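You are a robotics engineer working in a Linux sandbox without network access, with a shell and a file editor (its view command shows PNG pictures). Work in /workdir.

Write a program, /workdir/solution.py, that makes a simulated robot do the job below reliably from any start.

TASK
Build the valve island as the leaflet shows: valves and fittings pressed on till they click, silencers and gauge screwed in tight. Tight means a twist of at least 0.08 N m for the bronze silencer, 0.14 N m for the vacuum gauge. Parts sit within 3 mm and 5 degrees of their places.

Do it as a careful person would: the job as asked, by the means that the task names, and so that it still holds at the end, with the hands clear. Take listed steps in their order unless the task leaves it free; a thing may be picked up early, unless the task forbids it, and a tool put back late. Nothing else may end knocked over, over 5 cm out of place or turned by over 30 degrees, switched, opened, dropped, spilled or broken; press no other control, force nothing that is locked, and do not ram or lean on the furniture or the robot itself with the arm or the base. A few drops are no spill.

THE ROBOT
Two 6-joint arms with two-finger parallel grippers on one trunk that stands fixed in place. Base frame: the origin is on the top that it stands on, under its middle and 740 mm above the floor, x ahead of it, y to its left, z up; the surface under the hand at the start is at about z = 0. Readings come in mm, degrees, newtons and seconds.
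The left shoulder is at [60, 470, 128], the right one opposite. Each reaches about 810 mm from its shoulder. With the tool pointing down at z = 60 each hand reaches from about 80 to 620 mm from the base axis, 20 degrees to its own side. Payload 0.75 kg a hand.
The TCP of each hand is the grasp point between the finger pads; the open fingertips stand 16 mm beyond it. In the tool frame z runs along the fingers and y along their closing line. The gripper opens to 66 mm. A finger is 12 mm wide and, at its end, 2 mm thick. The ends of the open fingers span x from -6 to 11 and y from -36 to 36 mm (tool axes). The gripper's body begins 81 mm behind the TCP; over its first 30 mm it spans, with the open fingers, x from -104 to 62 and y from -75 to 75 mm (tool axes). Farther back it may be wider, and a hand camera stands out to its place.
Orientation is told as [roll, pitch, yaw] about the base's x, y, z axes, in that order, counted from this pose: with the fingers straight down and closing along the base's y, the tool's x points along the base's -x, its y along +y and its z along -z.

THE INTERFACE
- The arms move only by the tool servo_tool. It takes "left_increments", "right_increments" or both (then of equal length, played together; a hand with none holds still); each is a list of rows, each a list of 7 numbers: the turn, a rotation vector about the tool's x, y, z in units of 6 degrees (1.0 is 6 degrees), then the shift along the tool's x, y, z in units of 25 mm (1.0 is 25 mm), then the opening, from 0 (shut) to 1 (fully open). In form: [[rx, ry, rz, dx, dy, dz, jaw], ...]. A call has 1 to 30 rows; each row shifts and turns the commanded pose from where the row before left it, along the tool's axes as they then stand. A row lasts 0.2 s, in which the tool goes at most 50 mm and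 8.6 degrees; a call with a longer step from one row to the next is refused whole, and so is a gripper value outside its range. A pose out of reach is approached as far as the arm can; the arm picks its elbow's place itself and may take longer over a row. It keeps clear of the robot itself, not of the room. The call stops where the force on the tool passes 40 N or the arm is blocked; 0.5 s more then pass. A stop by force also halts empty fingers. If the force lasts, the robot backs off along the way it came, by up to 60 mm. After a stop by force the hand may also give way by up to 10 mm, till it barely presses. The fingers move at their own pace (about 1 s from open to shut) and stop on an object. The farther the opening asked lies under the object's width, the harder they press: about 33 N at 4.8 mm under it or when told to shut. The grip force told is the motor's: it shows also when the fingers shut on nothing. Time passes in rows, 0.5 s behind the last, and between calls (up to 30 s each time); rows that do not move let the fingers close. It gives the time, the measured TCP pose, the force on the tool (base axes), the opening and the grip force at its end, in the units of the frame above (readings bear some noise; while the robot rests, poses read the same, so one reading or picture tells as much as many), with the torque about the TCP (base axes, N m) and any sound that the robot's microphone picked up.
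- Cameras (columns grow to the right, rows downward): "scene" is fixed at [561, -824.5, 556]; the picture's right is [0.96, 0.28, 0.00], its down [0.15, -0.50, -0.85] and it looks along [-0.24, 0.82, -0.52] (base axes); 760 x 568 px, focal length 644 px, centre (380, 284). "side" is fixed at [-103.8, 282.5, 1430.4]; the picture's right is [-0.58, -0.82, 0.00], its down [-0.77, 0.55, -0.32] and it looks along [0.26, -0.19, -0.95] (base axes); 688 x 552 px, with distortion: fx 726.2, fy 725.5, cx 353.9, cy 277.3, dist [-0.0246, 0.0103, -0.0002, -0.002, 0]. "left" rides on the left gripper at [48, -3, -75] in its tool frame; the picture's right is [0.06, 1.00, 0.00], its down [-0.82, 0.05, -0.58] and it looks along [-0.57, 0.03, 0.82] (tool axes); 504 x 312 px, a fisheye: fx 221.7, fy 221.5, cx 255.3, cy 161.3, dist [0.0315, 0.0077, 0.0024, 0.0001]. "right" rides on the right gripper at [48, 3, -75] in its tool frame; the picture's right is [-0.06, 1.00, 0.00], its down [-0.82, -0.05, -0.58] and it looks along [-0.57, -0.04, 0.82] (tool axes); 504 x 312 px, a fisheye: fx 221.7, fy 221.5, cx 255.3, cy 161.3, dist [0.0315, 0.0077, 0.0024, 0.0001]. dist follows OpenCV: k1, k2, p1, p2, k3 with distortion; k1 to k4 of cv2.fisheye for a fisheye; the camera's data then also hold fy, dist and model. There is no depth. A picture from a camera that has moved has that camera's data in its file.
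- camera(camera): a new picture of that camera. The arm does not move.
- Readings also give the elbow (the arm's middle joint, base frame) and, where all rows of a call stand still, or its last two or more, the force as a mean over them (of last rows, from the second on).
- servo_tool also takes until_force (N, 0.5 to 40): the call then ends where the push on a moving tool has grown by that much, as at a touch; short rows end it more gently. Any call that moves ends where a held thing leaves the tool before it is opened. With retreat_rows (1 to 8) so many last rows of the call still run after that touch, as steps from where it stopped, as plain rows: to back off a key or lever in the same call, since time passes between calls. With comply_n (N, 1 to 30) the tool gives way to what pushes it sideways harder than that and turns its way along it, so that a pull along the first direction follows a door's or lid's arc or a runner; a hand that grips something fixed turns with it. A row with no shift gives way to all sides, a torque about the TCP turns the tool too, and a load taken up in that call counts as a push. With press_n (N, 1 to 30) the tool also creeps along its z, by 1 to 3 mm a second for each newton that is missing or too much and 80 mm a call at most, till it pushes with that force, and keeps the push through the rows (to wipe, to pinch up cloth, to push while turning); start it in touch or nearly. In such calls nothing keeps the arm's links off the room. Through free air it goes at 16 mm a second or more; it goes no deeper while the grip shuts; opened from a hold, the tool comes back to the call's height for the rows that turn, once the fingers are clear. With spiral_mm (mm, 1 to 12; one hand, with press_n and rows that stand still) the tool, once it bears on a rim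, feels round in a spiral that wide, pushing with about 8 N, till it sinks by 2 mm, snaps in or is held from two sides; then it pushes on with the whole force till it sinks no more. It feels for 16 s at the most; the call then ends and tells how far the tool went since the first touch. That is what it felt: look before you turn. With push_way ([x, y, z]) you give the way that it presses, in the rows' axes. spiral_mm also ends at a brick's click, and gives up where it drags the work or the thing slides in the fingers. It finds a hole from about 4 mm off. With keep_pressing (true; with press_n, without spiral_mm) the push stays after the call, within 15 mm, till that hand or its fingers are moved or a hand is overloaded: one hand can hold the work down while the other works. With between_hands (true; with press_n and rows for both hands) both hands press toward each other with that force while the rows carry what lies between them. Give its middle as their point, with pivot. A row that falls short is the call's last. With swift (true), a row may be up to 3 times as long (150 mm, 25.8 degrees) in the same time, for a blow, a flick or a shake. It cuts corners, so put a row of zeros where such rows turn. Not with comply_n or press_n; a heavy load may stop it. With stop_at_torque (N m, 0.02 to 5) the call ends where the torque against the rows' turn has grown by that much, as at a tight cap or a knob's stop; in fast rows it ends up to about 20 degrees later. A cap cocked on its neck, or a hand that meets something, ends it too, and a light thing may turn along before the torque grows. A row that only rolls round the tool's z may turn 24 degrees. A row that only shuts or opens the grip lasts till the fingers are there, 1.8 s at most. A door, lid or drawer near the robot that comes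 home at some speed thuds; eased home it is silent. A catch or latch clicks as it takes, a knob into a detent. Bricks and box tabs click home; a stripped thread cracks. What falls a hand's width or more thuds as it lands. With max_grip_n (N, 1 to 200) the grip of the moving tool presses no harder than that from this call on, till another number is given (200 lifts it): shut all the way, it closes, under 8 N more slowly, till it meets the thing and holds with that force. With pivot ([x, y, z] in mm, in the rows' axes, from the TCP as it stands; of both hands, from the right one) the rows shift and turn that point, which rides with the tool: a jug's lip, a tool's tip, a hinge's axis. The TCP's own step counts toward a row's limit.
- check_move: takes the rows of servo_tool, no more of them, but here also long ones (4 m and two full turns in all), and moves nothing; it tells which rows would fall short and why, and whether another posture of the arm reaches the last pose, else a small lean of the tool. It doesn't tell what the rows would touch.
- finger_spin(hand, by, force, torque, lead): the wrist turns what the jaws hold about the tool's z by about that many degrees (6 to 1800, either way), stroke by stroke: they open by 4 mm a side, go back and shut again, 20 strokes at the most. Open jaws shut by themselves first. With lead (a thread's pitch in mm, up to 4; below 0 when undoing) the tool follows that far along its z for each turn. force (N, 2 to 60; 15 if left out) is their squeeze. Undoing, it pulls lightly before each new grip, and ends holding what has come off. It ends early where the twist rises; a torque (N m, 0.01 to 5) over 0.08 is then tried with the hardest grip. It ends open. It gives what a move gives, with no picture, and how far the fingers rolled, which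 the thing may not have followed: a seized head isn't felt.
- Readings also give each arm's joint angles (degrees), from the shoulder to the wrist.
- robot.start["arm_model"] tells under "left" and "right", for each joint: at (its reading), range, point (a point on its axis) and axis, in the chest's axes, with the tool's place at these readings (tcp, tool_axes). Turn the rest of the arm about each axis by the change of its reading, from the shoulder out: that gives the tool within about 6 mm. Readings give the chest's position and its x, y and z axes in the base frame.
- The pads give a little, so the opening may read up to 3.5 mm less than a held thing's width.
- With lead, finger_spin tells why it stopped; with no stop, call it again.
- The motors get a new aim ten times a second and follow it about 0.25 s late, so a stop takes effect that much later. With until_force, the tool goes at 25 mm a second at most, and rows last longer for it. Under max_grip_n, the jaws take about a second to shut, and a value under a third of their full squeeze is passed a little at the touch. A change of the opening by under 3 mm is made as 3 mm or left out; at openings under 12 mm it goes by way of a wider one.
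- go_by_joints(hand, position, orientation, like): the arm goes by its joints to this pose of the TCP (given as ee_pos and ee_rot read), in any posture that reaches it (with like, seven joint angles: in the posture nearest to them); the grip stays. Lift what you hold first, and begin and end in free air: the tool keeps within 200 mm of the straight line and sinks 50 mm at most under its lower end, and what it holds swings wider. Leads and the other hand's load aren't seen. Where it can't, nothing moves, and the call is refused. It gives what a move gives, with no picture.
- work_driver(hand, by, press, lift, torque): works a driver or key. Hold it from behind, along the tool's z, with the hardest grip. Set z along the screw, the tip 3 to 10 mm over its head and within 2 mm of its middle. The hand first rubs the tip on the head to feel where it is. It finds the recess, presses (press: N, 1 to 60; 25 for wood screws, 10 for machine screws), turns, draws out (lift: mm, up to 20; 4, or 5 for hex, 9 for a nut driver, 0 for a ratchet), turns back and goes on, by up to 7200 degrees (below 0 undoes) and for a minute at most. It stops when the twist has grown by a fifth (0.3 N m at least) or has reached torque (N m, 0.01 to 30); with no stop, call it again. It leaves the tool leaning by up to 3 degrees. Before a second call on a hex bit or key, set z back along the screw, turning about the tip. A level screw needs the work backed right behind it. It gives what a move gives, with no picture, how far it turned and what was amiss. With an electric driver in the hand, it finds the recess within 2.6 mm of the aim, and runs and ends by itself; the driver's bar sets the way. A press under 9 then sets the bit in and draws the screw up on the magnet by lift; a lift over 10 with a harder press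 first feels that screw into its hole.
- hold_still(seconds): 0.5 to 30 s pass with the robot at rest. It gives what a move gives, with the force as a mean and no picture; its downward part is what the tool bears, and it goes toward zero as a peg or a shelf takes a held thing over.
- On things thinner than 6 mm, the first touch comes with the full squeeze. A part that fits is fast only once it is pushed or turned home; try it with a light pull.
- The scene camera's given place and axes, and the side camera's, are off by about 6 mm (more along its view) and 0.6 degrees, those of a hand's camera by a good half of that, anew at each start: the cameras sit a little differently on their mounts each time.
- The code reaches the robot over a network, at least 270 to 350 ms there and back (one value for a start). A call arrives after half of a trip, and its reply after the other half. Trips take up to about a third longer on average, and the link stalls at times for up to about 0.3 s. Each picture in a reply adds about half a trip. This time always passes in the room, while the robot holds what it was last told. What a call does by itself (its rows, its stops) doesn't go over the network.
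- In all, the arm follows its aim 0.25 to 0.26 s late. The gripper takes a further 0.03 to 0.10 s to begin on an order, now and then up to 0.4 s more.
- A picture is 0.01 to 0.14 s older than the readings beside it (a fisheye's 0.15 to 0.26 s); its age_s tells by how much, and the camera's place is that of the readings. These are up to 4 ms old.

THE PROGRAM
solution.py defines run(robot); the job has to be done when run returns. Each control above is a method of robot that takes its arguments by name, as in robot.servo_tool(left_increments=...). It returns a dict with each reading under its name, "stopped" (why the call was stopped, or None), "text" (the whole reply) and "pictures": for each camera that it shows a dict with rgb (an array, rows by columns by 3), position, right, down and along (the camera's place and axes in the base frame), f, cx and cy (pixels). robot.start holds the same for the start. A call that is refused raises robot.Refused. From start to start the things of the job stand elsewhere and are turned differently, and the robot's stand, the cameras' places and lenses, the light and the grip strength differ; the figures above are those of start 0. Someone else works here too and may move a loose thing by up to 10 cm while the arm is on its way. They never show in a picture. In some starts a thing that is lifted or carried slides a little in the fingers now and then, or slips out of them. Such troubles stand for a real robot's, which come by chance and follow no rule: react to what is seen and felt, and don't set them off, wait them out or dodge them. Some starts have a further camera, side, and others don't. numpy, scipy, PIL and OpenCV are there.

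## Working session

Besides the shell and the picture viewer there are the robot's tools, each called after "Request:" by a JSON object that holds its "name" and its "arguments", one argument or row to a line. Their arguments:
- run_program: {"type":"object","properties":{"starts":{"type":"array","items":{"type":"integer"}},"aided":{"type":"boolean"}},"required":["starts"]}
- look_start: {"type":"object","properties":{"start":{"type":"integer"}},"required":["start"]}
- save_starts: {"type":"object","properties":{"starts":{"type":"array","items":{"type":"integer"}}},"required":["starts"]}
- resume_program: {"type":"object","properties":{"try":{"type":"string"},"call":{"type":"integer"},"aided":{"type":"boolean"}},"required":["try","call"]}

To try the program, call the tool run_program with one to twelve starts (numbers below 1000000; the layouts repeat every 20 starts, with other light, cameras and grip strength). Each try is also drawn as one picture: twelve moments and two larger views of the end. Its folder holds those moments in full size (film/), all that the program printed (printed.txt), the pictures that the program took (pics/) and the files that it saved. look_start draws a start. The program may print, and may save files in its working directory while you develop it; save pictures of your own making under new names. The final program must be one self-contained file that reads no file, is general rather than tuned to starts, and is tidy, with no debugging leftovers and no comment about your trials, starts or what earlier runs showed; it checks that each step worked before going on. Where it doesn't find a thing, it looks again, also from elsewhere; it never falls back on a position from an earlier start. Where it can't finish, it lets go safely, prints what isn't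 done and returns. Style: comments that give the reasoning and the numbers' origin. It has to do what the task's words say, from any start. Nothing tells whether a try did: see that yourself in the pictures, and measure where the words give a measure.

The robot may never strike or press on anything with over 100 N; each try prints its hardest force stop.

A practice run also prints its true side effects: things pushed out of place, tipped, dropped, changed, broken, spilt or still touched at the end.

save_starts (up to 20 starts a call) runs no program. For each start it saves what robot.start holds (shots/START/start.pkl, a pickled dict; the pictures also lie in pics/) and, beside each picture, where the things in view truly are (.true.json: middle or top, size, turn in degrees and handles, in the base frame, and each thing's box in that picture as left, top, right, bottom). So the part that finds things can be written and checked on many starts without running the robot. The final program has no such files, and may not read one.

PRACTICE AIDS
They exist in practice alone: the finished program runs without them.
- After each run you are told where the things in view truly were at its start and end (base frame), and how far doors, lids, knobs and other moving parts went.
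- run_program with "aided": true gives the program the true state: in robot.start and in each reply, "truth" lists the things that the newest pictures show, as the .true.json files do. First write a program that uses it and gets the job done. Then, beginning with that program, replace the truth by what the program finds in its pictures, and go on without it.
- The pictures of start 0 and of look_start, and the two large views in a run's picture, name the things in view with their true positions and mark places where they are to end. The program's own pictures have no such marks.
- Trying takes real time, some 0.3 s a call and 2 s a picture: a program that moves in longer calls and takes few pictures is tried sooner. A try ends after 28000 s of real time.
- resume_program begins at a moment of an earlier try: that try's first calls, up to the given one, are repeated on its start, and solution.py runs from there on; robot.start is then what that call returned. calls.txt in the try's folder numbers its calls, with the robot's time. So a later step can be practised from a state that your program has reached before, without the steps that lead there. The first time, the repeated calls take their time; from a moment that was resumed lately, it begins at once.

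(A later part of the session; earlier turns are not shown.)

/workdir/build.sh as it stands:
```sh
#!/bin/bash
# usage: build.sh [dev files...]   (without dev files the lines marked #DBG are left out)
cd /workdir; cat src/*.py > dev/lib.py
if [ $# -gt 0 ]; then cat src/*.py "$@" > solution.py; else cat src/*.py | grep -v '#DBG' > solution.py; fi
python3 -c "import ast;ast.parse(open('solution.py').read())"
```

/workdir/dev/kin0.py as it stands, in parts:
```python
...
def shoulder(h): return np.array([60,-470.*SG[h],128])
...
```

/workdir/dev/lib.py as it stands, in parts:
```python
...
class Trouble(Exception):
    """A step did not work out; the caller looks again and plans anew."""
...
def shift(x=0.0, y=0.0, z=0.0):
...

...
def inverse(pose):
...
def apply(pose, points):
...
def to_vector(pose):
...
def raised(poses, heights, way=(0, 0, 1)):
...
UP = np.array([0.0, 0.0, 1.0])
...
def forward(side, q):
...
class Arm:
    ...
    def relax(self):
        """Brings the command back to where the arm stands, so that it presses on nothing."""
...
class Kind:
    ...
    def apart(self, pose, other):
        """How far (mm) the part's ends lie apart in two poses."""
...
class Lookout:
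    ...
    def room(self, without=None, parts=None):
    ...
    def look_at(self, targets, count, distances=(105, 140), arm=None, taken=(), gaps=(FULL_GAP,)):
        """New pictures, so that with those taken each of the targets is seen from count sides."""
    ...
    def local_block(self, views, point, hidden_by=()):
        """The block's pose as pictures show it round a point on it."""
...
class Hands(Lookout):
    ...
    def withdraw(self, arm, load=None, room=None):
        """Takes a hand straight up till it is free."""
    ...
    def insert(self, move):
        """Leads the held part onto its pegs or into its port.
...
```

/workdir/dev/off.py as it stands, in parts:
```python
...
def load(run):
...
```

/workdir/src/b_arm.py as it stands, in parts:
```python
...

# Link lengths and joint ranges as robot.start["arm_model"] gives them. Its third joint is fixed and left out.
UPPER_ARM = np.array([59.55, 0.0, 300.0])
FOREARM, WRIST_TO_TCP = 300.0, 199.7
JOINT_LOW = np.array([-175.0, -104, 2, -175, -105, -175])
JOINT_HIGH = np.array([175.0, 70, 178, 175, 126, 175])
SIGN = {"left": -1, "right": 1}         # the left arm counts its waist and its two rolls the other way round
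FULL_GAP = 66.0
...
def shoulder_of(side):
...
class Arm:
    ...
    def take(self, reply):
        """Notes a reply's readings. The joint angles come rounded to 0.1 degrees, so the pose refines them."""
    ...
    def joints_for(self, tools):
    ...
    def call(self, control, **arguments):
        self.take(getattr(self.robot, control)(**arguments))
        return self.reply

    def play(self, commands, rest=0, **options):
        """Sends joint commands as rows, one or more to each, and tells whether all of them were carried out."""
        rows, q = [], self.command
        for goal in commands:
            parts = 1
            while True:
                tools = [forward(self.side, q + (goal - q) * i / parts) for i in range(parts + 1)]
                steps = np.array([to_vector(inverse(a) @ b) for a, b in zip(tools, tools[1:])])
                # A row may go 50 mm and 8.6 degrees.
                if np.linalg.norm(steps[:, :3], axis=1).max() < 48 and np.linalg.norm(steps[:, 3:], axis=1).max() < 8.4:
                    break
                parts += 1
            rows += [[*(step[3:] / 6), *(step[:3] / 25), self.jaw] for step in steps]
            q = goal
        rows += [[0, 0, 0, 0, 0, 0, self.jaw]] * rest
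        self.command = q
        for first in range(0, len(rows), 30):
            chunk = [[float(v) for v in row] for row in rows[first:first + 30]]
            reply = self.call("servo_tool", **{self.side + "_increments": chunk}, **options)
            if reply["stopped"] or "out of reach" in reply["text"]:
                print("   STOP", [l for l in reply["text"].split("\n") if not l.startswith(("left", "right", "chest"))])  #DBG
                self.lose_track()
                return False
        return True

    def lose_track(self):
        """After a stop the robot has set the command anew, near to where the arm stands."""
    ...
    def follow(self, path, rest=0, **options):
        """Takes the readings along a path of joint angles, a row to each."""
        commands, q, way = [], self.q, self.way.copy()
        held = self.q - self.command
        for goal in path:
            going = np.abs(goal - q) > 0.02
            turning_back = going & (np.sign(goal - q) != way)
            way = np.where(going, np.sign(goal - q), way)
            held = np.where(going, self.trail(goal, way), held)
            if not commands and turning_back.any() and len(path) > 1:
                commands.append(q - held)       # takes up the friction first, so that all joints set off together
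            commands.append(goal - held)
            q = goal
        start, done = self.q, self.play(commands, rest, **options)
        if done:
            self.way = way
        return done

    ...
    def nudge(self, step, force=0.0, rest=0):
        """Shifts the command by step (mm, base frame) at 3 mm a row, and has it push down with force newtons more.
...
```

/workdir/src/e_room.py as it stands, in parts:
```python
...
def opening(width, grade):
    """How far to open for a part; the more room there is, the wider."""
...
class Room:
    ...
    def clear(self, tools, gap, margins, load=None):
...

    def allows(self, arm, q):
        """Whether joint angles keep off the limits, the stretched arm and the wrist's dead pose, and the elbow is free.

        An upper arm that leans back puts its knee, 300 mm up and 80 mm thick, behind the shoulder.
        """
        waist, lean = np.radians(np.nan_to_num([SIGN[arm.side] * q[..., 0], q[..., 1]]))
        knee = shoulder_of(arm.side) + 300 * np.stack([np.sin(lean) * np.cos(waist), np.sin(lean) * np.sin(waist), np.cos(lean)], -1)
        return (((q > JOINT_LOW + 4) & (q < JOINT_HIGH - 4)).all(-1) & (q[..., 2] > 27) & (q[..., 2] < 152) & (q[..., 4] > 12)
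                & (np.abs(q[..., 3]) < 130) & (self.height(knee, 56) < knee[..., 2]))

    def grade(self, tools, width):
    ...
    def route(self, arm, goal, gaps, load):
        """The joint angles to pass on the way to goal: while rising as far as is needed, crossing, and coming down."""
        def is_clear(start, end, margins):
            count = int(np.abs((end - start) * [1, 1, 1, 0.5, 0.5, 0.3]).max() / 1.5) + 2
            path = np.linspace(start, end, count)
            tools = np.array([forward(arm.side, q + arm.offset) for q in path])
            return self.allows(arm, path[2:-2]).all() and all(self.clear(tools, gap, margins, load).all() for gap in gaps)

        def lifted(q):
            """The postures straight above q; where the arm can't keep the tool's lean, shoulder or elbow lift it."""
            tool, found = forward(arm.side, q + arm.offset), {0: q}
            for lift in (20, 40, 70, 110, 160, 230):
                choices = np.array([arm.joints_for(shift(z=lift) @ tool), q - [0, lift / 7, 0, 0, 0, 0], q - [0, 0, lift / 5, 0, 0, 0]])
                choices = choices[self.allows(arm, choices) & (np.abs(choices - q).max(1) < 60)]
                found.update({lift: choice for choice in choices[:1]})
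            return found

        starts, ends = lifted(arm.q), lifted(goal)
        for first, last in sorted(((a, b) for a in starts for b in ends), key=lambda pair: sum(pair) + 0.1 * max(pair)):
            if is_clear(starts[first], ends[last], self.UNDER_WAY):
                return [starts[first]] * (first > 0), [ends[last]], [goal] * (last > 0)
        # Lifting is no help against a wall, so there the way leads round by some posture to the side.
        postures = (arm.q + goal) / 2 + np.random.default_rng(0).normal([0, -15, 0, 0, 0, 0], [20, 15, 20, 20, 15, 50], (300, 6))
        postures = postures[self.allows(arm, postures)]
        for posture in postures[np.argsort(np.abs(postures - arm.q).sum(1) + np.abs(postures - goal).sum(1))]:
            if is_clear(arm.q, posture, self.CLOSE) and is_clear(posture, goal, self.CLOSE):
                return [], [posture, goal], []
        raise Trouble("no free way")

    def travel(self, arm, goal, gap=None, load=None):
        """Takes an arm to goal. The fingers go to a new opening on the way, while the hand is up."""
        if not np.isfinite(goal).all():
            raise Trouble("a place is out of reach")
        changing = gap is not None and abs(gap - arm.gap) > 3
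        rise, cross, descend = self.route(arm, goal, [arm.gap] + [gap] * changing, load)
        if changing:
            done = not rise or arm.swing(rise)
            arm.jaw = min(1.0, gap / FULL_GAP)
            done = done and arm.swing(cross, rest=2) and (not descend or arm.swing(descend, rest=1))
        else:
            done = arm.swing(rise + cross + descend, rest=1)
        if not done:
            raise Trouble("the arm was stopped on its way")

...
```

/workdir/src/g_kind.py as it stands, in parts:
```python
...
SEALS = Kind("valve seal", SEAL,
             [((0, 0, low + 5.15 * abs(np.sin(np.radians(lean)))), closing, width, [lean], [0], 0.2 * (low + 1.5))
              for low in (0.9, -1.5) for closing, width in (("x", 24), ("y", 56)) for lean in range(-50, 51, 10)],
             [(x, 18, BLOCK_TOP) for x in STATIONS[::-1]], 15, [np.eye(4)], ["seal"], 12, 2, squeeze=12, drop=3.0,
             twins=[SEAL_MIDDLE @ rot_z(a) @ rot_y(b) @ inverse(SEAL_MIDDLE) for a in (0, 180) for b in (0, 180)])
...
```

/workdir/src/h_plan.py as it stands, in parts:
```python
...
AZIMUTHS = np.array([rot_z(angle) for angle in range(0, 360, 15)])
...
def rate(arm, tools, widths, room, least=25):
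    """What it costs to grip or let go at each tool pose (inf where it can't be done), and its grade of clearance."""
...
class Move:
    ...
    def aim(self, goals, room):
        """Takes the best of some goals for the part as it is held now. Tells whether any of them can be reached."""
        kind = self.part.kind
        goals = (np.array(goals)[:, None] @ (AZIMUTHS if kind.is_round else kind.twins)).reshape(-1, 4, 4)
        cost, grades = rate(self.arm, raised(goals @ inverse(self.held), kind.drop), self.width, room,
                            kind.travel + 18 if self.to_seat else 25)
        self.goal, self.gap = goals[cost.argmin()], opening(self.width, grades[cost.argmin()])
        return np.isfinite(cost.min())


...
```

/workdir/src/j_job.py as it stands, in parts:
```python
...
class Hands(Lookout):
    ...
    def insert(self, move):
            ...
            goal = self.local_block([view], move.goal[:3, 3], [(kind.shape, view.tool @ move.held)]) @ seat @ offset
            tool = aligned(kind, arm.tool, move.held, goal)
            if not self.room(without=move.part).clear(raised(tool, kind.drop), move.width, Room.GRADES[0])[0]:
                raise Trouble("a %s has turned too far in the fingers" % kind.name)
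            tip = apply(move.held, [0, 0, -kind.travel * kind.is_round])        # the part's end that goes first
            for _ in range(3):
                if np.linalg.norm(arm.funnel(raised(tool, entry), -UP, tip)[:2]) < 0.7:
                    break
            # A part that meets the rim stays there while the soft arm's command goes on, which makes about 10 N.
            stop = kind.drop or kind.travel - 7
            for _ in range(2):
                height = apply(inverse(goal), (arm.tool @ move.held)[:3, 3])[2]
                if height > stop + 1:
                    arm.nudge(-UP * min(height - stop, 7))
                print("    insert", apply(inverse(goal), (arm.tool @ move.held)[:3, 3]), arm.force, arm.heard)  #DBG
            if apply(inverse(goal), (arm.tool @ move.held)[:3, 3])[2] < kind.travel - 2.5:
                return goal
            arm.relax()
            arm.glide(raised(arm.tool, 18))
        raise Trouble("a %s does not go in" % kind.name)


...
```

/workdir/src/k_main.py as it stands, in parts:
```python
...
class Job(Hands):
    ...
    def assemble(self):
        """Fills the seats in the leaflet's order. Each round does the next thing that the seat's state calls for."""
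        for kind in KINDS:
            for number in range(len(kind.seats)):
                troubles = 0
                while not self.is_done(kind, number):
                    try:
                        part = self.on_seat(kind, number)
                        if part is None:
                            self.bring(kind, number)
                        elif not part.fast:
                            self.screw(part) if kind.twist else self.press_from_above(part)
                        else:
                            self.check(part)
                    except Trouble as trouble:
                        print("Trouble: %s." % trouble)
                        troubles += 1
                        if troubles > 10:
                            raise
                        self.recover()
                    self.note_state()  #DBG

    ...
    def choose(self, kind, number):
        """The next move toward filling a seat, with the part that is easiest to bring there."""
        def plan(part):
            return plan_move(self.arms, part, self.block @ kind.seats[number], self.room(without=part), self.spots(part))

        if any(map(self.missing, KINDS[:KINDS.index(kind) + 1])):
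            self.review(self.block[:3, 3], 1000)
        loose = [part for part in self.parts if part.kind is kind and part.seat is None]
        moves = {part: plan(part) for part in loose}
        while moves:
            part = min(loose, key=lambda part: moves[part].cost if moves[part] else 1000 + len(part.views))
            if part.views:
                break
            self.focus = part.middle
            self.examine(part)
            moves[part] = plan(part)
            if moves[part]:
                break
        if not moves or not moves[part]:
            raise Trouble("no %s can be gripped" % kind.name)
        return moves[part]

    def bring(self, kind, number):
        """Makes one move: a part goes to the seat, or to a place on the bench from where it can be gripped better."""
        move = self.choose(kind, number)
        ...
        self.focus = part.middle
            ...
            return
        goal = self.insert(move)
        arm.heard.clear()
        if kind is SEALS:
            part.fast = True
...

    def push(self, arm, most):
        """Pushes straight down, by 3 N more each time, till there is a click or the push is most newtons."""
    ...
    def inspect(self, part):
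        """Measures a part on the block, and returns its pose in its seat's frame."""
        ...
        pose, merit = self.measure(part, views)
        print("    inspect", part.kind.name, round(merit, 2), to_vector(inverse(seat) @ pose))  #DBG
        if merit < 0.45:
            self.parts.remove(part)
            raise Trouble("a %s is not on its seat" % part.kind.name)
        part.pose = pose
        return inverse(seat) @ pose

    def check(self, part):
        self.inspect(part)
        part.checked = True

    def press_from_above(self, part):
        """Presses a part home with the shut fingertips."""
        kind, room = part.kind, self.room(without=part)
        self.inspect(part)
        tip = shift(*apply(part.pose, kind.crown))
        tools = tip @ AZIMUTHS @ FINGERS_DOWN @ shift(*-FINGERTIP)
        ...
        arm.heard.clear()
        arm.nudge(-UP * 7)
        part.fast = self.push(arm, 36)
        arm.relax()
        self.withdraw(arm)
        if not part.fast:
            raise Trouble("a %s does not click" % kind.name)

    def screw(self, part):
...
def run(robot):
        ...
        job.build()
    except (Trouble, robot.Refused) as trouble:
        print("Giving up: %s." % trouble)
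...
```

```bash
cd /workdir && cat runs/016_start9/calls.txt | cut -c1-200; cat > tmp/t9.py <<'E'
import sys; sys.path.insert(0,'dev')
from off import *
L=load('016_start9')
for e in L:
    if e['kind']=='call': print(e['h'], e['control'], e['q'], e['reply'][e['h']+'_ee_pos'], e['tag'])
    if e['kind']=='cam': print('cam', e['h'], e['tag'], e['block'])
    if e['kind']=='start': print({k:v for k,v in e['start'].items() if 'joint a' in k or 'ee_' in k})
E
python3 tmp/t9.py
```

```text
1 7.9 s go_by_joints
2 8.9 s go_by_joints
3 13.2 s servo_tool
4 15.1 s servo_tool
5 15.4 s camera
6 18.3 s servo_tool
7 18.6 s camera
{'left_ee_pos': [284.5, 211.2, 306.2], 'left_ee_rot': [0.4, 0.3, -0.1], 'left_joint angles': [49.1, -1.0, 0.0, 76.1, 0.0, 105.4, 48.9], 'right_ee_pos': [289.5, -19.8, 222.4], 'right_ee_rot': [-0.7, 0.4, 0.1], 'right_joint angles': [63.0, 34.6, 0.0, 39.8, 0.1, 106.5, 62.8]}
left go_by_joints [ 49.09  -0.99  76.12  -0.01 105.51  48.94] [284.0, 211.5, 306.3] ['resync', 'find_block', 'survey', 'build']
right go_by_joints [ 63.01  34.57  39.79  -0.1  106.5   62.84] [289.5, -20.0, 222.5] ['resync', 'find_block', 'survey', 'build']
right servo_tool [  6.93 -25.93 114.41   1.6   91.08   9.63] [281.4, -437.3, 232.1] ['play', 'follow', 'swing', 'travel']
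left servo_tool [40.12  7.48 80.77 10.09 90.81 33.81] [344.2, 184.7, 230.3] ['play', 'follow', 'swing', 'travel']
cam left ['look_at', 'find_block', 'survey', 'build'] [[  0.05   1.     0.   356.35]
 [ -1.     0.05   0.    99.59]
 [  0.     0.     1.     0.  ]
 [  0.     0.     0.     1.  ]]
left servo_tool [ 59.9   44.42  22.41  -9.13 106.8   79.43] [361.8, 9.8, 222.4] ['play', 'follow', 'swing', 'travel']
cam left ['look_at', 'find_block', 'survey', 'build'] [[  0.05   1.     0.   356.35]
 [ -1.     0.05   0.    99.59]
 [  0.     0.     1.     0.  ]
 [  0.     0.     0.     1.  ]]
```

```bash
cd /workdir && cat > tmp/t9.py <<'E'
import sys; sys.path.insert(0,'dev')
from off import *
L=load('016_start9')
for e in L:
    if e['kind']=='call': print(e['h'], e['q'], e['command'], e['offset'], forward(e['h'],e['command'])[:3,3]); print(e['reply']['text'][:100])
for r in ['016_start0','016_start4']:
    L=load(r)
    D=np.array([np.r_[e['q'][2], e['q']-e['command']] for e in L if e['kind']=='call' and e['tag'][2]=='swing'])
    print(D[np.argsort(D[:,0])[:8]]); print(np.abs(D[:,1:]).max(0))
E
python3 tmp/t9.py
```

```text
left [ 49.09  -0.99  76.12  -0.01 105.51  48.94] [ 49.07  -0.98  76.11  -0.02 105.38  48.93] [-0.03 -0.24 -0.28  1.9   2.6  -0.73] [284.5  211.21 306.25]
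clock: 7.9
left_ee_pos: [284.0, 211.5, 306.3]
left_ee_rot: [0.5, 0.4, -0.1]
left_contact_force: [-0.
right [ 63.01  34.57  39.79  -0.1  106.5   62.84] [ 62.96  34.58  39.78   0.07 106.47  62.84] [ 1.2   0.12  0.08 -1.53  0.04 -1.87] [289.5  -19.81 222.4 ]
clock: 8.9
left_ee_pos: [284.0, 211.5, 306.6]
left_ee_rot: [0.4, 0.4, -0.1]
left_contact_force: [-1.
right [  6.93 -25.93 114.41   1.6   91.08   9.63] [  6.4  -27.37 114.97   1.78  90.74   9.35] [ 1.2   0.12  0.08 -1.53  0.04 -1.87] [ 278.4  -439.27  234.83]
clock: 13.2
left_ee_pos: [284.0, 211.3, 307.6]
left_ee_rot: [0.3, 0.3, -0.1]
left_contact_force: [-0
left [40.12  7.48 80.77 10.09 90.81 33.81] [39.94  7.4  80.79 10.62 90.66 33.38] [-0.03 -0.24 -0.28  1.9   2.6  -0.73] [344.17 184.08 231.01]
clock: 15.1
left_ee_pos: [344.2, 184.7, 230.3]
left_ee_rot: [-8.9, 4.8, -6.9]
left_contact_force: [0
left [ 59.9   44.42  22.41  -9.13 106.8   79.43] [ 60.03  41.78  26.44  -9.31 104.38  80.08] [-0.03 -0.24 -0.28  1.9   2.6  -0.73] [360.67  11.19 227.7 ]
clock: 18.3
left_ee_pos: [361.8, 9.8, 222.4]
left_ee_rot: [-5.0, -9.5, 23.1]
left_contact_force: [-2
[[30.13  0.01  0.01  1.92 -0.39 -1.11 -0.68]
 [34.01  0.1   0.35  1.03 -0.08 -0.22 -0.48]
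 [34.42 -0.26  2.17  1.78  0.27 -0.89 -0.27]
 [38.69 -0.09  0.48  0.6   0.02  0.09  0.28]
 [40.32  0.13  0.05  1.76 -0.19 -0.88  0.13]
 [44.12  0.16  3.    0.11 -0.13  0.03 -0.25]
 [44.6  -0.11  0.14  0.92  0.19  0.1   0.07]
 [45.08 -0.06  2.3   0.57  0.11  0.06 -0.16]]
[0.78 3.   2.   1.2  1.11 1.55]
[[31.32  0.06  0.66  0.38 -0.09  0.01 -0.49]
 [35.79 -0.17  0.22  1.13  0.35 -0.47 -0.19]
 [36.19  0.06  0.76 -0.38  0.1   0.64 -0.05]
 [38.93  0.2   3.13 -0.04 -0.45  0.17  0.47]
 [40.08 -0.27  0.53  0.7   0.19 -0.01 -0.16]
 [42.8  -0.21  0.45  0.71  0.04 -0.19 -0.41]
 [44.49  0.01  3.02  0.92  0.14 -0.39 -0.17]
 [47.6   0.24  0.76 -0.18  0.26  0.27 -0.02]]
[0.67 3.13 1.39 0.82 0.83 1.03]
```

```bash
cd /workdir && python3 - <<'E'
import re
def sub(f, a, b, n=1):
    s=open(f).read(); assert s.count(a)>=1, (f,a); open(f,'w').write(s.replace(a,b) if n==0 else s.replace(a,b,n))
# room
sub('src/e_room.py','''    def allows(self, arm, q):
        """Whether joint angles keep off the limits, the stretched arm and the wrist's dead pose, and the elbow is free.

        An upper arm that leans back puts its knee, 300 mm up and 80 mm thick, behind the shoulder.
        """
        waist, lean = np.radians(np.nan_to_num([SIGN[arm.side] * q[..., 0], q[..., 1]]))
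        knee = shoulder_of(arm.side) + 300 * np.stack([np.sin(lean) * np.cos(waist), np.sin(lean) * np.sin(waist), np.cos(lean)], -1)
        return (((q > JOINT_LOW + 4) & (q < JOINT_HIGH - 4)).all(-1) & (q[..., 2] > 27) & (q[..., 2] < 152) & (q[..., 4] > 12)
                & (np.abs(q[..., 3]) < 130) & (self.height(knee, 56) < knee[..., 2]))
''','''    def knee_is_free(self, arm, q):
        """An upper arm that leans back puts its knee, 300 mm up and 80 mm thick, behind the shoulder."""
        waist, lean = np.radians(np.nan_to_num([SIGN[arm.side] * q[..., 0], q[..., 1]]))
        knee = shoulder_of(arm.side) + 300 * np.stack([np.sin(lean) * np.cos(waist), np.sin(lean) * np.sin(waist), np.cos(lean)], -1)
        return self.height(knee, 56) < knee[..., 2]

    def allows(self, arm, q):
        return ((q >= JOINT_LOW) & (q <= JOINT_HIGH)).all(-1) & self.knee_is_free(arm, q)
''')
sub('src/e_room.py','return self.allows(arm, path[2:-2]).all() and all(','return self.knee_is_free(arm, path[2:-2]).all() and all(')
sub('src/e_room.py','''                choices = np.array([arm.joints_for(shift(z=lift) @ tool), q - [0, lift / 7, 0, 0, 0, 0], q - [0, 0, lift / 5, 0, 0, 0]])
''','''                bent = q - [[0, lift / 7, 0, 0, 0, 0], [0, 0, lift / 5, 0, 0, 0]]
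                choices = np.vstack([arm.joints_for(shift(z=lift) @ tool), bent.clip(JOINT_LOW, JOINT_HIGH)])
''')
sub('src/e_room.py','''        for posture in postures[np.argsort(np.abs(postures - arm.q).sum(1) + np.abs(postures - goal).sum(1))]:
            if is_clear(arm.q, posture, self.CLOSE) and is_clear(posture, goal, self.CLOSE):
                return [], [posture, goal], []
''','''        postures = postures[np.argsort(np.abs(postures - arm.q).sum(1) + np.abs(postures - goal).sum(1))]
        for margins in (self.CLOSE, self.GRADES[0]):
            for posture in postures:
                if is_clear(arm.q, posture, margins) and is_clear(posture, goal, self.CLOSE):
                    return [], [posture, goal], []
''')
sub('src/e_room.py','changing = gap is not None and abs(gap - arm.gap) > 3\n        rise, cross, descend = self.route(arm, goal, [arm.gap] + [gap] * changing, load)',
 'changing = gap is not None and abs(gap - arm.gap) > 3\n        rise, cross, descend = self.route(arm, goal, [arm.gap, gap] if changing else [arm.gap], load)')
sub('src/b_arm.py','''# Link lengths and joint ranges as robot.start["arm_model"] gives them. Its third joint is fixed and left out.
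UPPER_ARM = np.array([59.55, 0.0, 300.0])
FOREARM, WRIST_TO_TCP = 300.0, 199.7
JOINT_LOW = np.array([-175.0, -104, 2, -175, -105, -175])
JOINT_HIGH = np.array([175.0, 70, 178, 175, 126, 175])
''','''# Link lengths as robot.start["arm_model"] gives them. Its third joint is fixed and left out.
UPPER_ARM = np.array([59.55, 0.0, 300.0])
FOREARM, WRIST_TO_TCP = 300.0, 199.7
# The joints' ranges less 4 degrees, cut so that the arm is never quite stretched or folded, nor its wrist straight.
JOINT_LOW = np.array([-171.0, -100, 30, -130, 12, -171])
JOINT_HIGH = np.array([171.0, 66, 152, 130, 122, 171])
''')
sub('src/b_arm.py','''        self.take(getattr(self.robot, control)(**arguments))
        return self.reply
''','''        try:
            self.take(getattr(self.robot, control)(**arguments))
        except self.robot.Refused as refusal:
            raise Trouble("the robot refused a move (%s)" % refusal) from None
        return self.reply
''')
sub('src/b_arm.py','''        rows, q = [], self.command
        for goal in commands:
            parts = 1''','''        rows, q = [], self.command
        for goal in commands:
            parts = 1''')
sub('src/b_arm.py','''        self.command = q
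        for first in range(0, len(rows), 30):''','''        for first in range(0, len(rows), 30):''')
sub('src/b_arm.py','''                self.lose_track()
                return False
        return True
''','''                self.lose_track()
                return False
        self.command = q
        return True
''')
sub('src/b_arm.py','start, done = self.q, self.play(commands, rest, **options)','done = self.play(commands, rest, **options)')
# aim
sub('src/h_plan.py','''        goals = (np.array(goals)[:, None] @ (AZIMUTHS if kind.is_round else kind.twins)).reshape(-1, 4, 4)
        cost, grades = rate(self.arm, raised(goals @ inverse(self.held), kind.drop), self.width, room,
                            kind.travel + 18 if self.to_seat else 25)
        self.goal, self.gap = goals[cost.argmin()], opening(self.width, grades[cost.argmin()])
        return np.isfinite(cost.min())
''','''        helds = self.held @ (AZIMUTHS if kind.is_round else kind.twins)
        cost, grades = rate(self.arm, raised(np.array(goals)[:, None] @ np.linalg.inv(helds), kind.drop), self.width, room,
                            kind.travel + 18 if self.to_seat else 25)
        best = np.unravel_index(cost.argmin(), cost.shape)
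        if np.isfinite(cost[best]):
            self.goal, self.held, self.gap = goals[best[0]], helds[best[1]], opening(self.width, grades[best])
        return np.isfinite(cost[best])
''')
sub('src/j_job.py','''            # A part that meets the rim stays there while the soft arm's command goes on, which makes about 10 N.
            stop = kind.drop or kind.travel - 7
            for _ in range(2):
                height = apply(inverse(goal), (arm.tool @ move.held)[:3, 3])[2]
                if height > stop + 1:
                    arm.nudge(-UP * min(height - stop, 7))
                print("    insert", apply(inverse(goal), (arm.tool @ move.held)[:3, 3]), arm.force, arm.heard)  #DBG
            if apply(inverse(goal), (arm.tool @ move.held)[:3, 3])[2] < kind.travel - 2.5:
                return goal
''','''            # A part that meets the rim stays there while the soft arm's command goes on, which makes about 10 N.
            stop = kind.drop or kind.travel - 7
            arm.heard.clear()
            for most in (4, 4, 4, 3):
                off = apply(arm.tool, tip) - apply(tool, tip)
                if off[2] > stop + 1:
                    arm.nudge(np.r_[-0.7 * off[:2], -min(off[2] - stop, most)])
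                print("    insert", apply(arm.tool, tip) - apply(tool, tip), arm.force, arm.heard)  #DBG
            if (apply(arm.tool, tip) - apply(tool, tip))[2] < 0.6 * kind.travel + 0.4 * stop:
                return
''')
sub('src/k_main.py','''        goal = self.insert(move)
        arm.heard.clear()
''','''        self.insert(move)
''')
sub('src/k_main.py','''                        if part is None:
''','''                        if self.move:
                            raise Trouble("a %s is still in the hand" % self.move.part.kind.name)
                        if part is None:
''')
sub('src/k_main.py','''        print("    inspect", part.kind.name, round(merit, 2), to_vector(inverse(seat) @ pose))  #DBG
        if merit < 0.45:
            self.parts.remove(part)
            raise Trouble("a %s is not on its seat" % part.kind.name)
        part.pose = pose
        return inverse(seat) @ pose

    def check(self, part):
        self.inspect(part)
        part.checked = True
''','''        pose = min((pose @ twin for twin in kind.twins), key=lambda pose: np.linalg.norm(to_vector(inverse(seat) @ pose)[3:]))
        off = inverse(seat) @ pose
        print("    inspect", kind.name, round(merit, 2), to_vector(off))  #DBG
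        part.pose = self.block @ kind.seats[part.seat] @ off
        if merit < 0.45 or off[2, 3] > kind.travel - 1 or kind.apart(off, shift(z=off[2, 3])) > 8:
            part.seat, part.fast = None, False
            raise Trouble("a %s is not on its seat" % kind.name)
        return off

    def check(self, part):
        """A part has to sit within 3 mm and 5 degrees. Its pegs or its port see to that once it is right down."""
        part.checked = self.inspect(part)[2, 3] < 2
        part.fast = part.checked
''')
sub('src/k_main.py','''        self.focus = part.middle
        views = self.look_at(part.middle, 2)
        seat = self.local_block(views, part.middle) @ part.kind.seats[part.seat]
        part.pose = seat @ inverse(self.block @ part.kind.seats[part.seat]) @ part.pose
''','''        kind, self.focus = part.kind, part.middle
        views = self.look_at(part.middle, 2)
        seat = self.local_block(views, part.middle) @ kind.seats[part.seat]
        part.pose = seat @ inverse(self.block @ kind.seats[part.seat]) @ part.pose
''')
sub('src/k_main.py','except (Trouble, robot.Refused) as trouble:','except Trouble as trouble:')
E
./build.sh dev/dbg.py; grep -n "JOINT_LOW\|JOINT_HIGH" src/*
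```

```text
src/b_arm.py:9:JOINT_LOW = np.array([-171.0, -100, 30, -130, 12, -171])
src/b_arm.py:10:JOINT_HIGH = np.array([171.0, 66, 152, 130, 122, 171])
src/e_room.py:80:        return ((q >= JOINT_LOW) & (q <= JOINT_HIGH)).all(-1) & self.knee_is_free(arm, q)
src/e_room.py:103:                choices = np.vstack([arm.joints_for(shift(z=lift) @ tool), bent.clip(JOINT_LOW, JOINT_HIGH)])
```

```bash
cd /workdir && python3 - <<'E'
def sub(f, a, b, n=1):
    s=open(f).read(); assert s.count(a)>=1, (f,a); open(f,'w').write(s.replace(a,b,n))
sub('src/g_kind.py','''["seal"], 12, 2, squeeze=12, drop=3.0,''','''["seal"], 12, 2, squeeze=12, drop=3.0, crown=(0, 0, 3.7),''')
sub('src/k_main.py','''        arm.nudge(-UP * 7)
        part.fast = self.push(arm, 36)
        arm.relax()
        self.withdraw(arm)
        if not part.fast:
            raise Trouble("a %s does not click" % kind.name)
''','''        arm.nudge(-UP * (5 + height))
        if kind is not SEALS:
            self.push(arm, 39)
        arm.relax()
        self.withdraw(arm)
        # Push fits go home under 30 N at the most. So one that has not clicked now is fast if it is right down.
        part.fast = True
''')
sub('src/k_main.py','''        kind, room = part.kind, self.room(without=part)
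        self.inspect(part)
        tip =''','''        kind, room = part.kind, self.room(without=part)
        height = self.inspect(part)[2, 3]
        tip =''')
sub('src/k_main.py','''        part.checked = self.inspect(part)[2, 3] < 2
        part.fast = part.checked
''','''        if self.inspect(part)[2, 3] > 2:
            part.fast = False
            raise Trouble("a %s is not right down" % part.kind.name)
        part.checked = True
''')
E
./build.sh dev/dbg.py; sed -n '/def bring/,/def screw/p' src/k_main.py | head -100
```

```text
    def bring(self, kind, number):
        """Makes one move: a part goes to the seat, or to a place on the bench from where it can be gripped better."""
        move = self.choose(kind, number)
        part, arm = move.part, move.arm
        a, b = part.pose @ inverse(move.held), move.goal @ inverse(move.held)  #DBG
        print("MOVE", kind.name, number, arm.side, "seat" if move.to_seat else "bench", "cost %.1f" % move.cost, move.width, move.gap, "leans", np.degrees(np.arccos(np.clip([-a[2, 2], -b[2, 2]], -1, 1))).round(), "t", arm.reply["clock"])  #DBG
        self.focus = part.middle
        self.pick(move)
        self.focus = move.goal[:3, 3]
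        if not move.to_seat or not move.aim([self.block @ kind.seats[number]], self.room(without=part)):
            self.set_down(move, [] if move.to_seat else [move.goal])
            return
        self.insert(move)
        if kind is SEALS:
            part.fast = True
        elif not kind.twist:
            # The part slides in the fingers at about 28 N; it clicks at about 20.
            part.fast = self.push(arm, 27)
        arm.relax()
        self.let_go(move)
        part.seat, part.checked = number, False
        part.pose = self.block @ kind.seats[number] @ shift(z=0 if part.fast else 3)

    def push(self, arm, most):
        """Pushes straight down, by 3 N more each time, till there is a click or the push is most newtons."""
        for force in range(3, most + 1, 3):
            if "snap" in arm.heard or not arm.nudge(0 * UP, 3, rest=1):
                break
        print("    push", force, arm.force, arm.heard)  #DBG
        return "snap" in arm.heard

    def inspect(self, part):
        """Measures a part on the block, and returns its pose in its seat's frame."""
        kind, self.focus = part.kind, part.middle
        views = self.look_at(part.middle, 2)
        seat = self.local_block(views, part.middle) @ kind.seats[part.seat]
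        part.pose = seat @ inverse(self.block @ kind.seats[part.seat]) @ part.pose
        pose, merit = self.measure(part, views)
        pose = min((pose @ twin for twin in kind.twins), key=lambda pose: np.linalg.norm(to_vector(inverse(seat) @ pose)[3:]))
        off = inverse(seat) @ pose
        print("    inspect", kind.name, round(merit, 2), to_vector(off))  #DBG
        part.pose = self.block @ kind.seats[part.seat] @ off
        if merit < 0.45 or off[2, 3] > kind.travel - 1 or kind.apart(off, shift(z=off[2, 3])) > 8:
            part.seat, part.fast = None, False
            raise Trouble("a %s is not on its seat" % kind.name)
        return off

    def check(self, part):
        """A part has to sit within 3 mm and 5 degrees. Its pegs or its port see to that once it is right down."""
        if self.inspect(part)[2, 3] > 2:
            part.fast = False
            raise Trouble("a %s is not right down" % part.kind.name)
        part.checked = True

    def press_from_above(self, part):
        """Presses a part home with the shut fingertips."""
        kind, room = part.kind, self.room(without=part)
        height = self.inspect(part)[2, 3]
        tip = shift(*apply(part.pose, kind.crown))
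        tools = tip @ AZIMUTHS @ FINGERS_DOWN @ shift(*-FINGERTIP)
        costs = np.array([rate(arm, tools, 0, room)[0] for arm in self.arms])
        if not np.isfinite(costs.min()):
            raise Trouble("a %s can't be reached from above" % kind.name)
        arm, tool = self.arms[costs.min(1).argmin()], tools[costs.min(0).argmin()]
        room = self.room()
        self.take_turn(arm, room)
        arm.set_gap(arm.gap, max_grip_n=200)
        room.travel(arm, arm.joints_for(raised(tool, hover_height(room, tool, 0)[0])), 0)
        arm.funnel(raised(tool, 3), -UP)
        arm.heard.clear()
        arm.nudge(-UP * (5 + height))
        if kind is not SEALS:
            self.push(arm, 39)
        arm.relax()
        self.withdraw(arm)
        # Push fits go home under 30 N at the most. So one that has not clicked now is fast if it is right down.
        part.fast = True

    def screw(self, part):
```

Request:
{"name": "run_program", "arguments": {
  "starts": [0,4,9],
  "aided": true
}}

```text
start 0: the program ran to its end; ended at 3651 s after 2094 calls; force stops 0; side effects: none; picture: runs/017_start0/film.png
truly, at the start (base frame, mm): manifold block middle [401.0, 42.0, 25.0], turned -88.0 degrees; valve seal middle [430.0, 433.0, 18.0], turned -90.0 degrees; valve seal middle [430.0, 377.0, 18.0], turned -90.0 degrees; valve seal middle [430.0, 321.0, 18.0], turned -90.0 degrees; valve seal middle [430.0, 265.0, 18.0], turned -90.0 degrees; solenoid valve middle [386.0, -184.0, 19.0], turned 108.0 degrees; push-in fitting middle [524.0, 449.0, 8.0], turned -91.0 degrees; solenoid valve middle [509.0, -233.0, 18.0], turned 0.0 degrees; push-in fitting middle [483.0, 252.0, 16.0], turned 174.0 degrees; solenoid valve middle [255.0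, -334.0, 19.0], turned 99.0 degrees; push-in fitting middle [486.0, 345.0, 16.0], turned -112.0 degrees; solenoid valve middle [216.0, -250.0, 15.0], turned 180.0 degrees; push-in fitting middle [258.0, 304.0, 16.0], turned -142.0 degrees; bronze silencer middle [240.0, -172.0, 18.0], turned 76.0 degrees; bronze silencer middle [304.0, -169.0, 18.0], turned 170.0 degrees; vacuum gauge middle [532.0, -374.0, 21.0], turned 90.0 degrees
truly, at the end (base frame, mm): manifold block middle [400.0, 42.0, 25.0], turned -87.0 degrees; valve seal middle [415.0, 109.0, 37.0], turned -88.0 degrees; valve seal middle [417.0, 65.0, 37.0], turned -87.0 degrees; valve seal middle [419.0, 21.0, 37.0], turned -88.0 degrees; valve seal middle [421.0, -23.0, 37.0], turned -87.0 degrees; solenoid valve middle [418.0, 65.0, 67.0], turned -88.0 degrees; push-in fitting middle [368.0, -26.0, 41.0], turned -169.0 degrees; solenoid valve middle [422.0, -24.0, 66.0], turned -88.0 degrees; push-in fitting middle [363.0, 62.0, 41.0], turned 149.0 degrees; solenoid valve middle [415.0, 108.0, 66.0], turned -87.0 degrees; push-in fitting middle [366.0, 18.0, 41.0], turned 175.0 degrees; solenoid valve middle [420.0, 20.0, 66.0], turned -88.0 degrees; push-in fitting middle [361.0, 106.0, 41.0], turned 166.0 degrees; bronze silencer middle [367.0, 162.0, 50.0], turned 108.0 degrees; bronze silencer middle [423.0, 165.0, 50.0], turned -14.0 degrees; vacuum gauge middle [406.0, -80.0, 48.0], turned -132.0 degrees

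start 4: the program ran to its end; ended at 2603 s after 1430 calls; force stops 0; side effects: none; picture: runs/017_start4/film.png
truly, at the start (base frame, mm): manifold block middle [403.0, -11.0, 25.0], turned -90.0 degrees; valve seal middle [427.0, 383.0, 18.0], turned -95.0 degrees; valve seal middle [421.0, 327.0, 18.0], turned -95.0 degrees; valve seal middle [416.0, 272.0, 18.0], turned -95.0 degrees; valve seal middle [411.0, 216.0, 18.0], turned -95.0 degrees; solenoid valve middle [486.0, -416.0, 17.0], turned 0.0 degrees; push-in fitting middle [478.0, 374.0, 16.0], turned 120.0 degrees; solenoid valve middle [249.0, -248.0, 19.0], turned 5.0 degrees; push-in fitting middle [228.0, 131.0, 8.0], turned -69.0 degrees; solenoid valve middle [396.0, -411.0, 19.0], turned -90.0 degrees; push-in fitting middle [226.0, 203.0, 16.0], turned -48.0 degrees; solenoid valve middle [379.0, -242.0, 19.0], turned 61.0 degrees; push-in fitting middle [473.0, 228.0, 16.0], turned 156.0 degrees; bronze silencer middle [231.0, -357.0, 18.0], turned 111.0 degrees; bronze silencer middle [235.0, -304.0, 18.0], turned -108.0 degrees; vacuum gauge middle [314.0, -372.0, 29.0], turned -56.0 degrees
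truly, at the end (base frame, mm): manifold block middle [400.0, -13.0, 25.0], turned -90.0 degrees; valve seal middle [419.0, 9.0, 37.0], turned -91.0 degrees; valve seal middle [419.0, -78.0, 37.0], turned 90.0 degrees; valve seal middle [419.0, 53.0, 37.0], turned -91.0 degrees; valve seal middle [418.0, -35.0, 37.0], turned -90.0 degrees; solenoid valve middle [418.0, -79.0, 66.0], turned -90.0 degrees; push-in fitting middle [364.0, -79.0, 41.0], turned 155.0 degrees; solenoid valve middle [419.0, 53.0, 66.0], turned -91.0 degrees; push-in fitting middle [365.0, 53.0, 41.0], turned -174.0 degrees; solenoid valve middle [418.0, -35.0, 66.0], turned -91.0 degrees; push-in fitting middle [364.0, 9.0, 41.0], turned 144.0 degrees; solenoid valve middle [419.0, 9.0, 66.0], turned -91.0 degrees; push-in fitting middle [364.0, -35.0, 41.0], turned 176.0 degrees; bronze silencer middle [373.0, 109.0, 50.0], turned 119.0 degrees; bronze silencer middle [429.0, 109.0, 50.0], turned 116.0 degrees; vacuum gauge middle [400.0, -135.0, 48.0], turned -20.0 degrees

start 9: the program ran to its end; ended at 4562 s after 2276 calls; force stops 4, the hardest at 42 N; side effects: none; picture: runs/017_start9/film.png
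truly, at the start (base frame, mm): manifold block middle [368.0, 100.0, 25.0], turned -89.0 degrees; valve seal middle [430.0, 483.0, 18.0], turned -90.0 degrees; valve seal middle [430.0, 427.0, 18.0], turned -90.0 degrees; valve seal middle [430.0, 371.0, 18.0], turned -90.0 degrees; valve seal middle [430.0, 315.0, 18.0], turned -90.0 degrees; solenoid valve middle [412.0, -115.0, 19.0], turned -3.0 degrees; push-in fitting middle [403.0, 541.0, 8.0], turned -145.0 degrees; solenoid valve middle [414.0, -194.0, 35.0], turned -90.0 degrees; push-in fitting middle [232.0, 322.0, 10.0], turned -174.0 degrees; solenoid valve middle [203.0, -240.0, 16.0], turned 180.0 degrees; push-in fitting middle [276.0, 410.0, 16.0], turned 144.0 degrees; solenoid valve middle [427.0, -336.0, 19.0], turned -64.0 degrees; push-in fitting middle [484.0, 156.0, 8.0], turned 59.0 degrees; bronze silencer middle [492.0, -206.0, 16.0], turned 127.0 degrees; bronze silencer middle [504.0, -339.0, 10.0], turned -49.0 degrees; vacuum gauge middle [283.0, -137.0, 29.0], turned -131.0 degrees
truly, at the end (base frame, mm): manifold block middle [368.0, 100.0, 25.0], turned -89.0 degrees; valve seal middle [385.0, 122.0, 37.0], turned -88.0 degrees; valve seal middle [384.0, 166.0, 37.0], turned -87.0 degrees; valve seal middle [387.0, 34.0, 37.0], turned -89.0 degrees; valve seal middle [385.0, 78.0, 37.0], turned -89.0 degrees; solenoid valve middle [385.0, 121.0, 67.0], turned -89.0 degrees; push-in fitting middle [403.0, 541.0, 8.0], turned -145.0 degrees; solenoid valve middle [384.0, 167.0, 66.0], turned -89.0 degrees; push-in fitting middle [232.0, 322.0, 10.0], turned -175.0 degrees; solenoid valve middle [393.0, 82.0, 75.0], turned -91.0 degrees; push-in fitting middle [277.0, 412.0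, 16.0], turned 57.0 degrees; solenoid valve middle [384.0, 53.0, 66.0], turned -100.0 degrees; push-in fitting middle [484.0, 156.0, 8.0], turned 59.0 degrees; bronze silencer middle [495.0, -203.0, 16.0], turned 126.0 degrees; bronze silencer middle [504.0, -339.0, 10.0], turned -49.0 degrees; vacuum gauge middle [285.0, -133.0, 29.0], turned -131.0 degrees
```

```bash
cd /workdir; for s in 0 4 9; do echo == $s; wc -l runs/017_start$s/printed.txt; cat runs/017_start$s/printed.txt | cut -c1-150 | grep 'MOVE\|Trouble\|SCREW\|STOP\|Giving\|done\|built\|cpu\|gone' | sed 's/push-in //; s/solenoid //; s/bronze //; s/valve seal/seal/'; done
```

```text
== 0
797 runs/017_start0/printed.txt
MOVE seal 0 left seat cost 5.7 56 66.0 leans [19. 20.] t 309.8
MOVE seal 1 left seat cost 5.2 56 66.0 leans [ 9. 10.] t 368.7
MOVE seal 2 left seat cost 5.0 24 36 leans [0. 0.] t 442.5
MOVE seal 3 left seat cost 5.0 24 36 leans [0. 0.] t 513.7
MOVE valve 0 right seat cost 13.7 56.0 65.0 leans [40. 50.] t 603.9
MOVE valve 1 right seat cost 14.5 56.0 66.0 leans [40. 50.] t 884.1
MOVE valve 2 right seat cost 13.7 56.0 66.0 leans [49. 50.] t 965.7
MOVE valve 3 right bench cost 16.3 56.0 66.0 leans [11.  0.] t 1048.7
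MOVE valve 3 right seat cost 10.7 56.0 66.0 leans [41. 50.] t 1101.8
MOVE fitting 0 left seat cost 12.2 16 25 leans [40. 50.] t 1202.1
Trouble: a fitting is not where it was.
    gone fitting [255.43 323.09  10.6 ] 0.49
MOVE fitting 1 left seat cost 10.3 16 28 leans [40. 50.] t 1398.6
MOVE fitting 2 left bench cost 15.4 16 28 leans [ 9. 10.] t 1546.7
MOVE fitting 2 right seat cost 10.4 16 28 leans [41. 50.] t 1342.2
MOVE fitting 3 left seat cost 21.9 16 21 leans [40. 50.] t 1883.0
MOVE silencer 0 left seat cost 10.0 19 31 leans [42. 50.] t 2008.1
Trouble: the fingers met something beside a silencer.
MOVE silencer 0 left seat cost 12.8 19 31 leans [44. 50.] t 2051.1
Trouble: the arm can't come near.
MOVE silencer 0 left seat cost 12.7 19 31 leans [43. 50.] t 2142.1
SCREW silencer left 320 [1.16 0.29 0.67] t 2297.2
MOVE silencer 1 right seat cost 9.6 19 31 leans [41. 50.] t 2390.6
Trouble: a silencer does not go in.
MOVE silencer 1 right seat cost 9.9 19 31 leans [40. 50.] t 2644.1
SCREW silencer left 320 [ 0.36  0.94 -0.32] t 2839.4
MOVE vacuum gauge 0 right bench cost 15.2 42 54 leans [0. 0.] t 2925.9
Trouble: the fingers met something beside a vacuum gauge.
MOVE vacuum gauge 0 right bench cost 16.3 42 54 leans [0. 0.] t 2996.9
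Trouble: the fingers met something beside a vacuum gauge.
MOVE vacuum gauge 0 right bench cost 17.5 42 54 leans [24. 20.] t 3061.3
Trouble: the fingers met something beside a vacuum gauge.
MOVE vacuum gauge 0 right bench cost 17.7 42 54 leans [24. 20.] t 3135.5
Trouble: the fingers met something beside a vacuum gauge.
MOVE vacuum gauge 0 right bench cost 18.1 42 54 leans [25. 20.] t 3200.0
Trouble: the fingers met something beside a vacuum gauge.
MOVE vacuum gauge 0 right bench cost 19.1 42 54 leans [26. 20.] t 3268.1
   STOP ['clock: 3276.7']
Trouble: the arm was stopped on its way.
MOVE vacuum gauge 0 right bench cost 18.9 42 54 leans [25. 20.] t 3327.6
Trouble: the fingers met something beside a vacuum gauge.
MOVE vacuum gauge 0 right bench cost 19.2 42 54 leans [0. 0.] t 3400.4
MOVE vacuum gauge 0 right seat cost 10.1 42 54 leans [40. 50.] t 3448.4
SCREW vacuum gauge right 320 [0.17 0.46 2.34] t 3544.6
The valve island is built.
cpu 356.440369557 clock 3651.2
== 4
603 runs/017_start4/printed.txt
MOVE seal 0 left seat cost 7.2 56 66.0 leans [30. 30.] t 330.6
MOVE seal 1 left seat cost 5.9 56 66.0 leans [20. 20.] t 422.5
MOVE seal 2 left seat cost 5.5 24 36 leans [10. 10.] t 489.1
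MOVE seal 3 left seat cost 5.0 24 36 leans [0. 0.] t 548.8
MOVE valve 0 right seat cost 14.9 25.0 37.0 leans [40. 50.] t 641.7
MOVE valve 1 right seat cost 13.0 56.0 66.0 leans [40. 50.] t 745.2
MOVE valve 2 right bench cost 15.7 56.0 66.0 leans [1. 0.] t 885.9
MOVE valve 2 right seat cost 10.7 56.0 66.0 leans [41. 50.] t 937.1
MOVE valve 3 right bench cost 16.1 56.0 66.0 leans [9. 0.] t 1035.2
MOVE valve 3 right seat cost 10.7 56.0 66.0 leans [41. 50.] t 1081.6
MOVE fitting 0 left seat cost 9.9 16 28 leans [41. 50.] t 1179.9
MOVE fitting 1 left seat cost 10.0 16 28 leans [40. 50.] t 1323.4
MOVE fitting 2 left bench cost 15.3 16 28 leans [1. 0.] t 1431.4
MOVE fitting 2 right seat cost 10.3 16 28 leans [40. 50.] t 1310.9
MOVE fitting 3 left bench cost 15.3 16 28 leans [0. 0.] t 1570.0
MOVE fitting 3 left seat cost 10.1 16 28 leans [38. 50.] t 1615.9
MOVE silencer 0 right seat cost 15.3 19 31 leans [40. 50.] t 1716.2
SCREW silencer left 320 [0.18 0.24 0.26] t 1810.5
MOVE silencer 1 right seat cost 14.2 19 31 leans [34. 60.] t 1936.5
SCREW silencer left 320 [0.14 0.56 1.26] t 2179.4
Trouble: the wrist was stopped.
SCREW silencer left 320 [-0.29 -0.52  0.14] t 2291.2
MOVE vacuum gauge 0 right seat cost 5.0 42 54 leans [0. 0.] t 2340.2
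SCREW vacuum gauge right 320 [-0.06  0.06  0.98] t 2426.3
Trouble: the wrist was stopped.
SCREW vacuum gauge right 120 [0.2  0.07 0.48] t 2572.3
The valve island is built.
cpu 274.047967468 clock 2603.2
== 9
484 runs/017_start9/printed.txt
MOVE seal 0 left seat cost 5.0 24 36 leans [0. 0.] t 315.3
MOVE seal 0 left seat cost 5.0 24 36 leans [1. 0.] t 362.7
MOVE seal 1 left seat cost 5.0 24 36 leans [0. 0.] t 424.1
MOVE seal 2 left seat cost 5.0 24 36 leans [1. 0.] t 490.0
MOVE seal 3 left seat cost 6.0 56 66.0 leans [0. 0.] t 551.6
MOVE valve 0 right bench cost 10.0 56.0 66.0 leans [1. 0.] t 633.6
MOVE valve 0 left seat cost 5.0 56.0 66.0 leans [0. 0.] t 618.7
Trouble: the fingers met something beside a valve.
MOVE valve 0 left seat cost 5.1 22.0 34.0 leans [1. 0.] t 773.0
MOVE valve 1 right seat cost 11.9 56.0 65.0 leans [40. 50.] t 862.2
MOVE valve 2 right seat cost 13.9 56.0 65.0 leans [26. 60.] t 1114.1
Trouble: a valve has turned too far in the fingers.
MOVE valve 2 right seat cost 13.9 56.0 65.0 leans [29. 60.] t 1317.5
Trouble: the fingers met something beside a valve.
MOVE valve 2 right seat cost 14.2 56.0 66.0 leans [30. 60.] t 1461.5
Trouble: the fingers met something beside a valve.
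MOVE valve 2 right seat cost 16.1 25.0 37.0 leans [30. 60.] t 1531.8
Trouble: a valve is not on its seat.
    gone valve [375.39  72.8   66.48] 0.36
MOVE valve 2 right bench cost 19.3 53.5 65.5 leans [ 9. 10.] t 1960.0
MOVE valve 2 right seat cost 12.1 56.0 66.0 leans [40. 50.] t 2262.3
   STOP ['clock: 2303.8', 'stops so far: 1, the hardest at 40 N', 'stopped in row 2 (right hand): the force on the tool passed its limit at 40 N (the 
Trouble: the arm was stopped.
MOVE valve 2 right seat cost 12.7 56.0 66.0 leans [30. 60.] t 2615.9
   STOP ['clock: 2657.1', 'stops so far: 2, the hardest at 40 N', 'stopped in row 14 (right hand): the force on the tool passed its limit at 40 N (the
Trouble: the arm was stopped.
Trouble: a valve is not where it was.
    gone valve [188.98 -10.99  10.21] -0.07
MOVE valve 2 right seat cost 11.9 56.0 66.0 leans [40. 50.] t 3111.3
   STOP ['clock: 3275.8', 'stops so far: 3, the hardest at 41 N', 'stopped in row 14 (right hand): the force on the tool passed its limit at 41 N (the
Trouble: the arm was stopped.
MOVE valve 2 right seat cost 12.3 56.0 66.0 leans [40. 50.] t 3587.1
   STOP ['clock: 3619.9', 'stops so far: 3, the hardest at 41 N', 'stopped in row 6 (right hand): the held thing left the tool; the commanded pose is 
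Trouble: the arm was stopped.
MOVE valve 2 left bench cost 20.1 56.0 66.0 leans [0. 0.] t 3908.9
Trouble: the fingers met something beside a valve.
MOVE valve 2 left bench cost 21.1 56.0 66.0 leans [0. 0.] t 4218.0
MOVE valve 2 left seat cost 14.9 56.0 66.0 leans [50. 40.] t 4517.7
   STOP ['clock: 4555.9', 'stops so far: 4, the hardest at 42 N', 'stopped in row 8 (left hand): the force on the tool passed its limit at 42 N (the r
Trouble: the arm was stopped.
Giving up: the arm was stopped.
Not done: valve 3, solenoid valve 4, fitting 1, push-in fitting 2, push-in fitting 3, push-in fitting 4, silencer 1, bronze si
cpu 564.306592159 clock 4561.6
```

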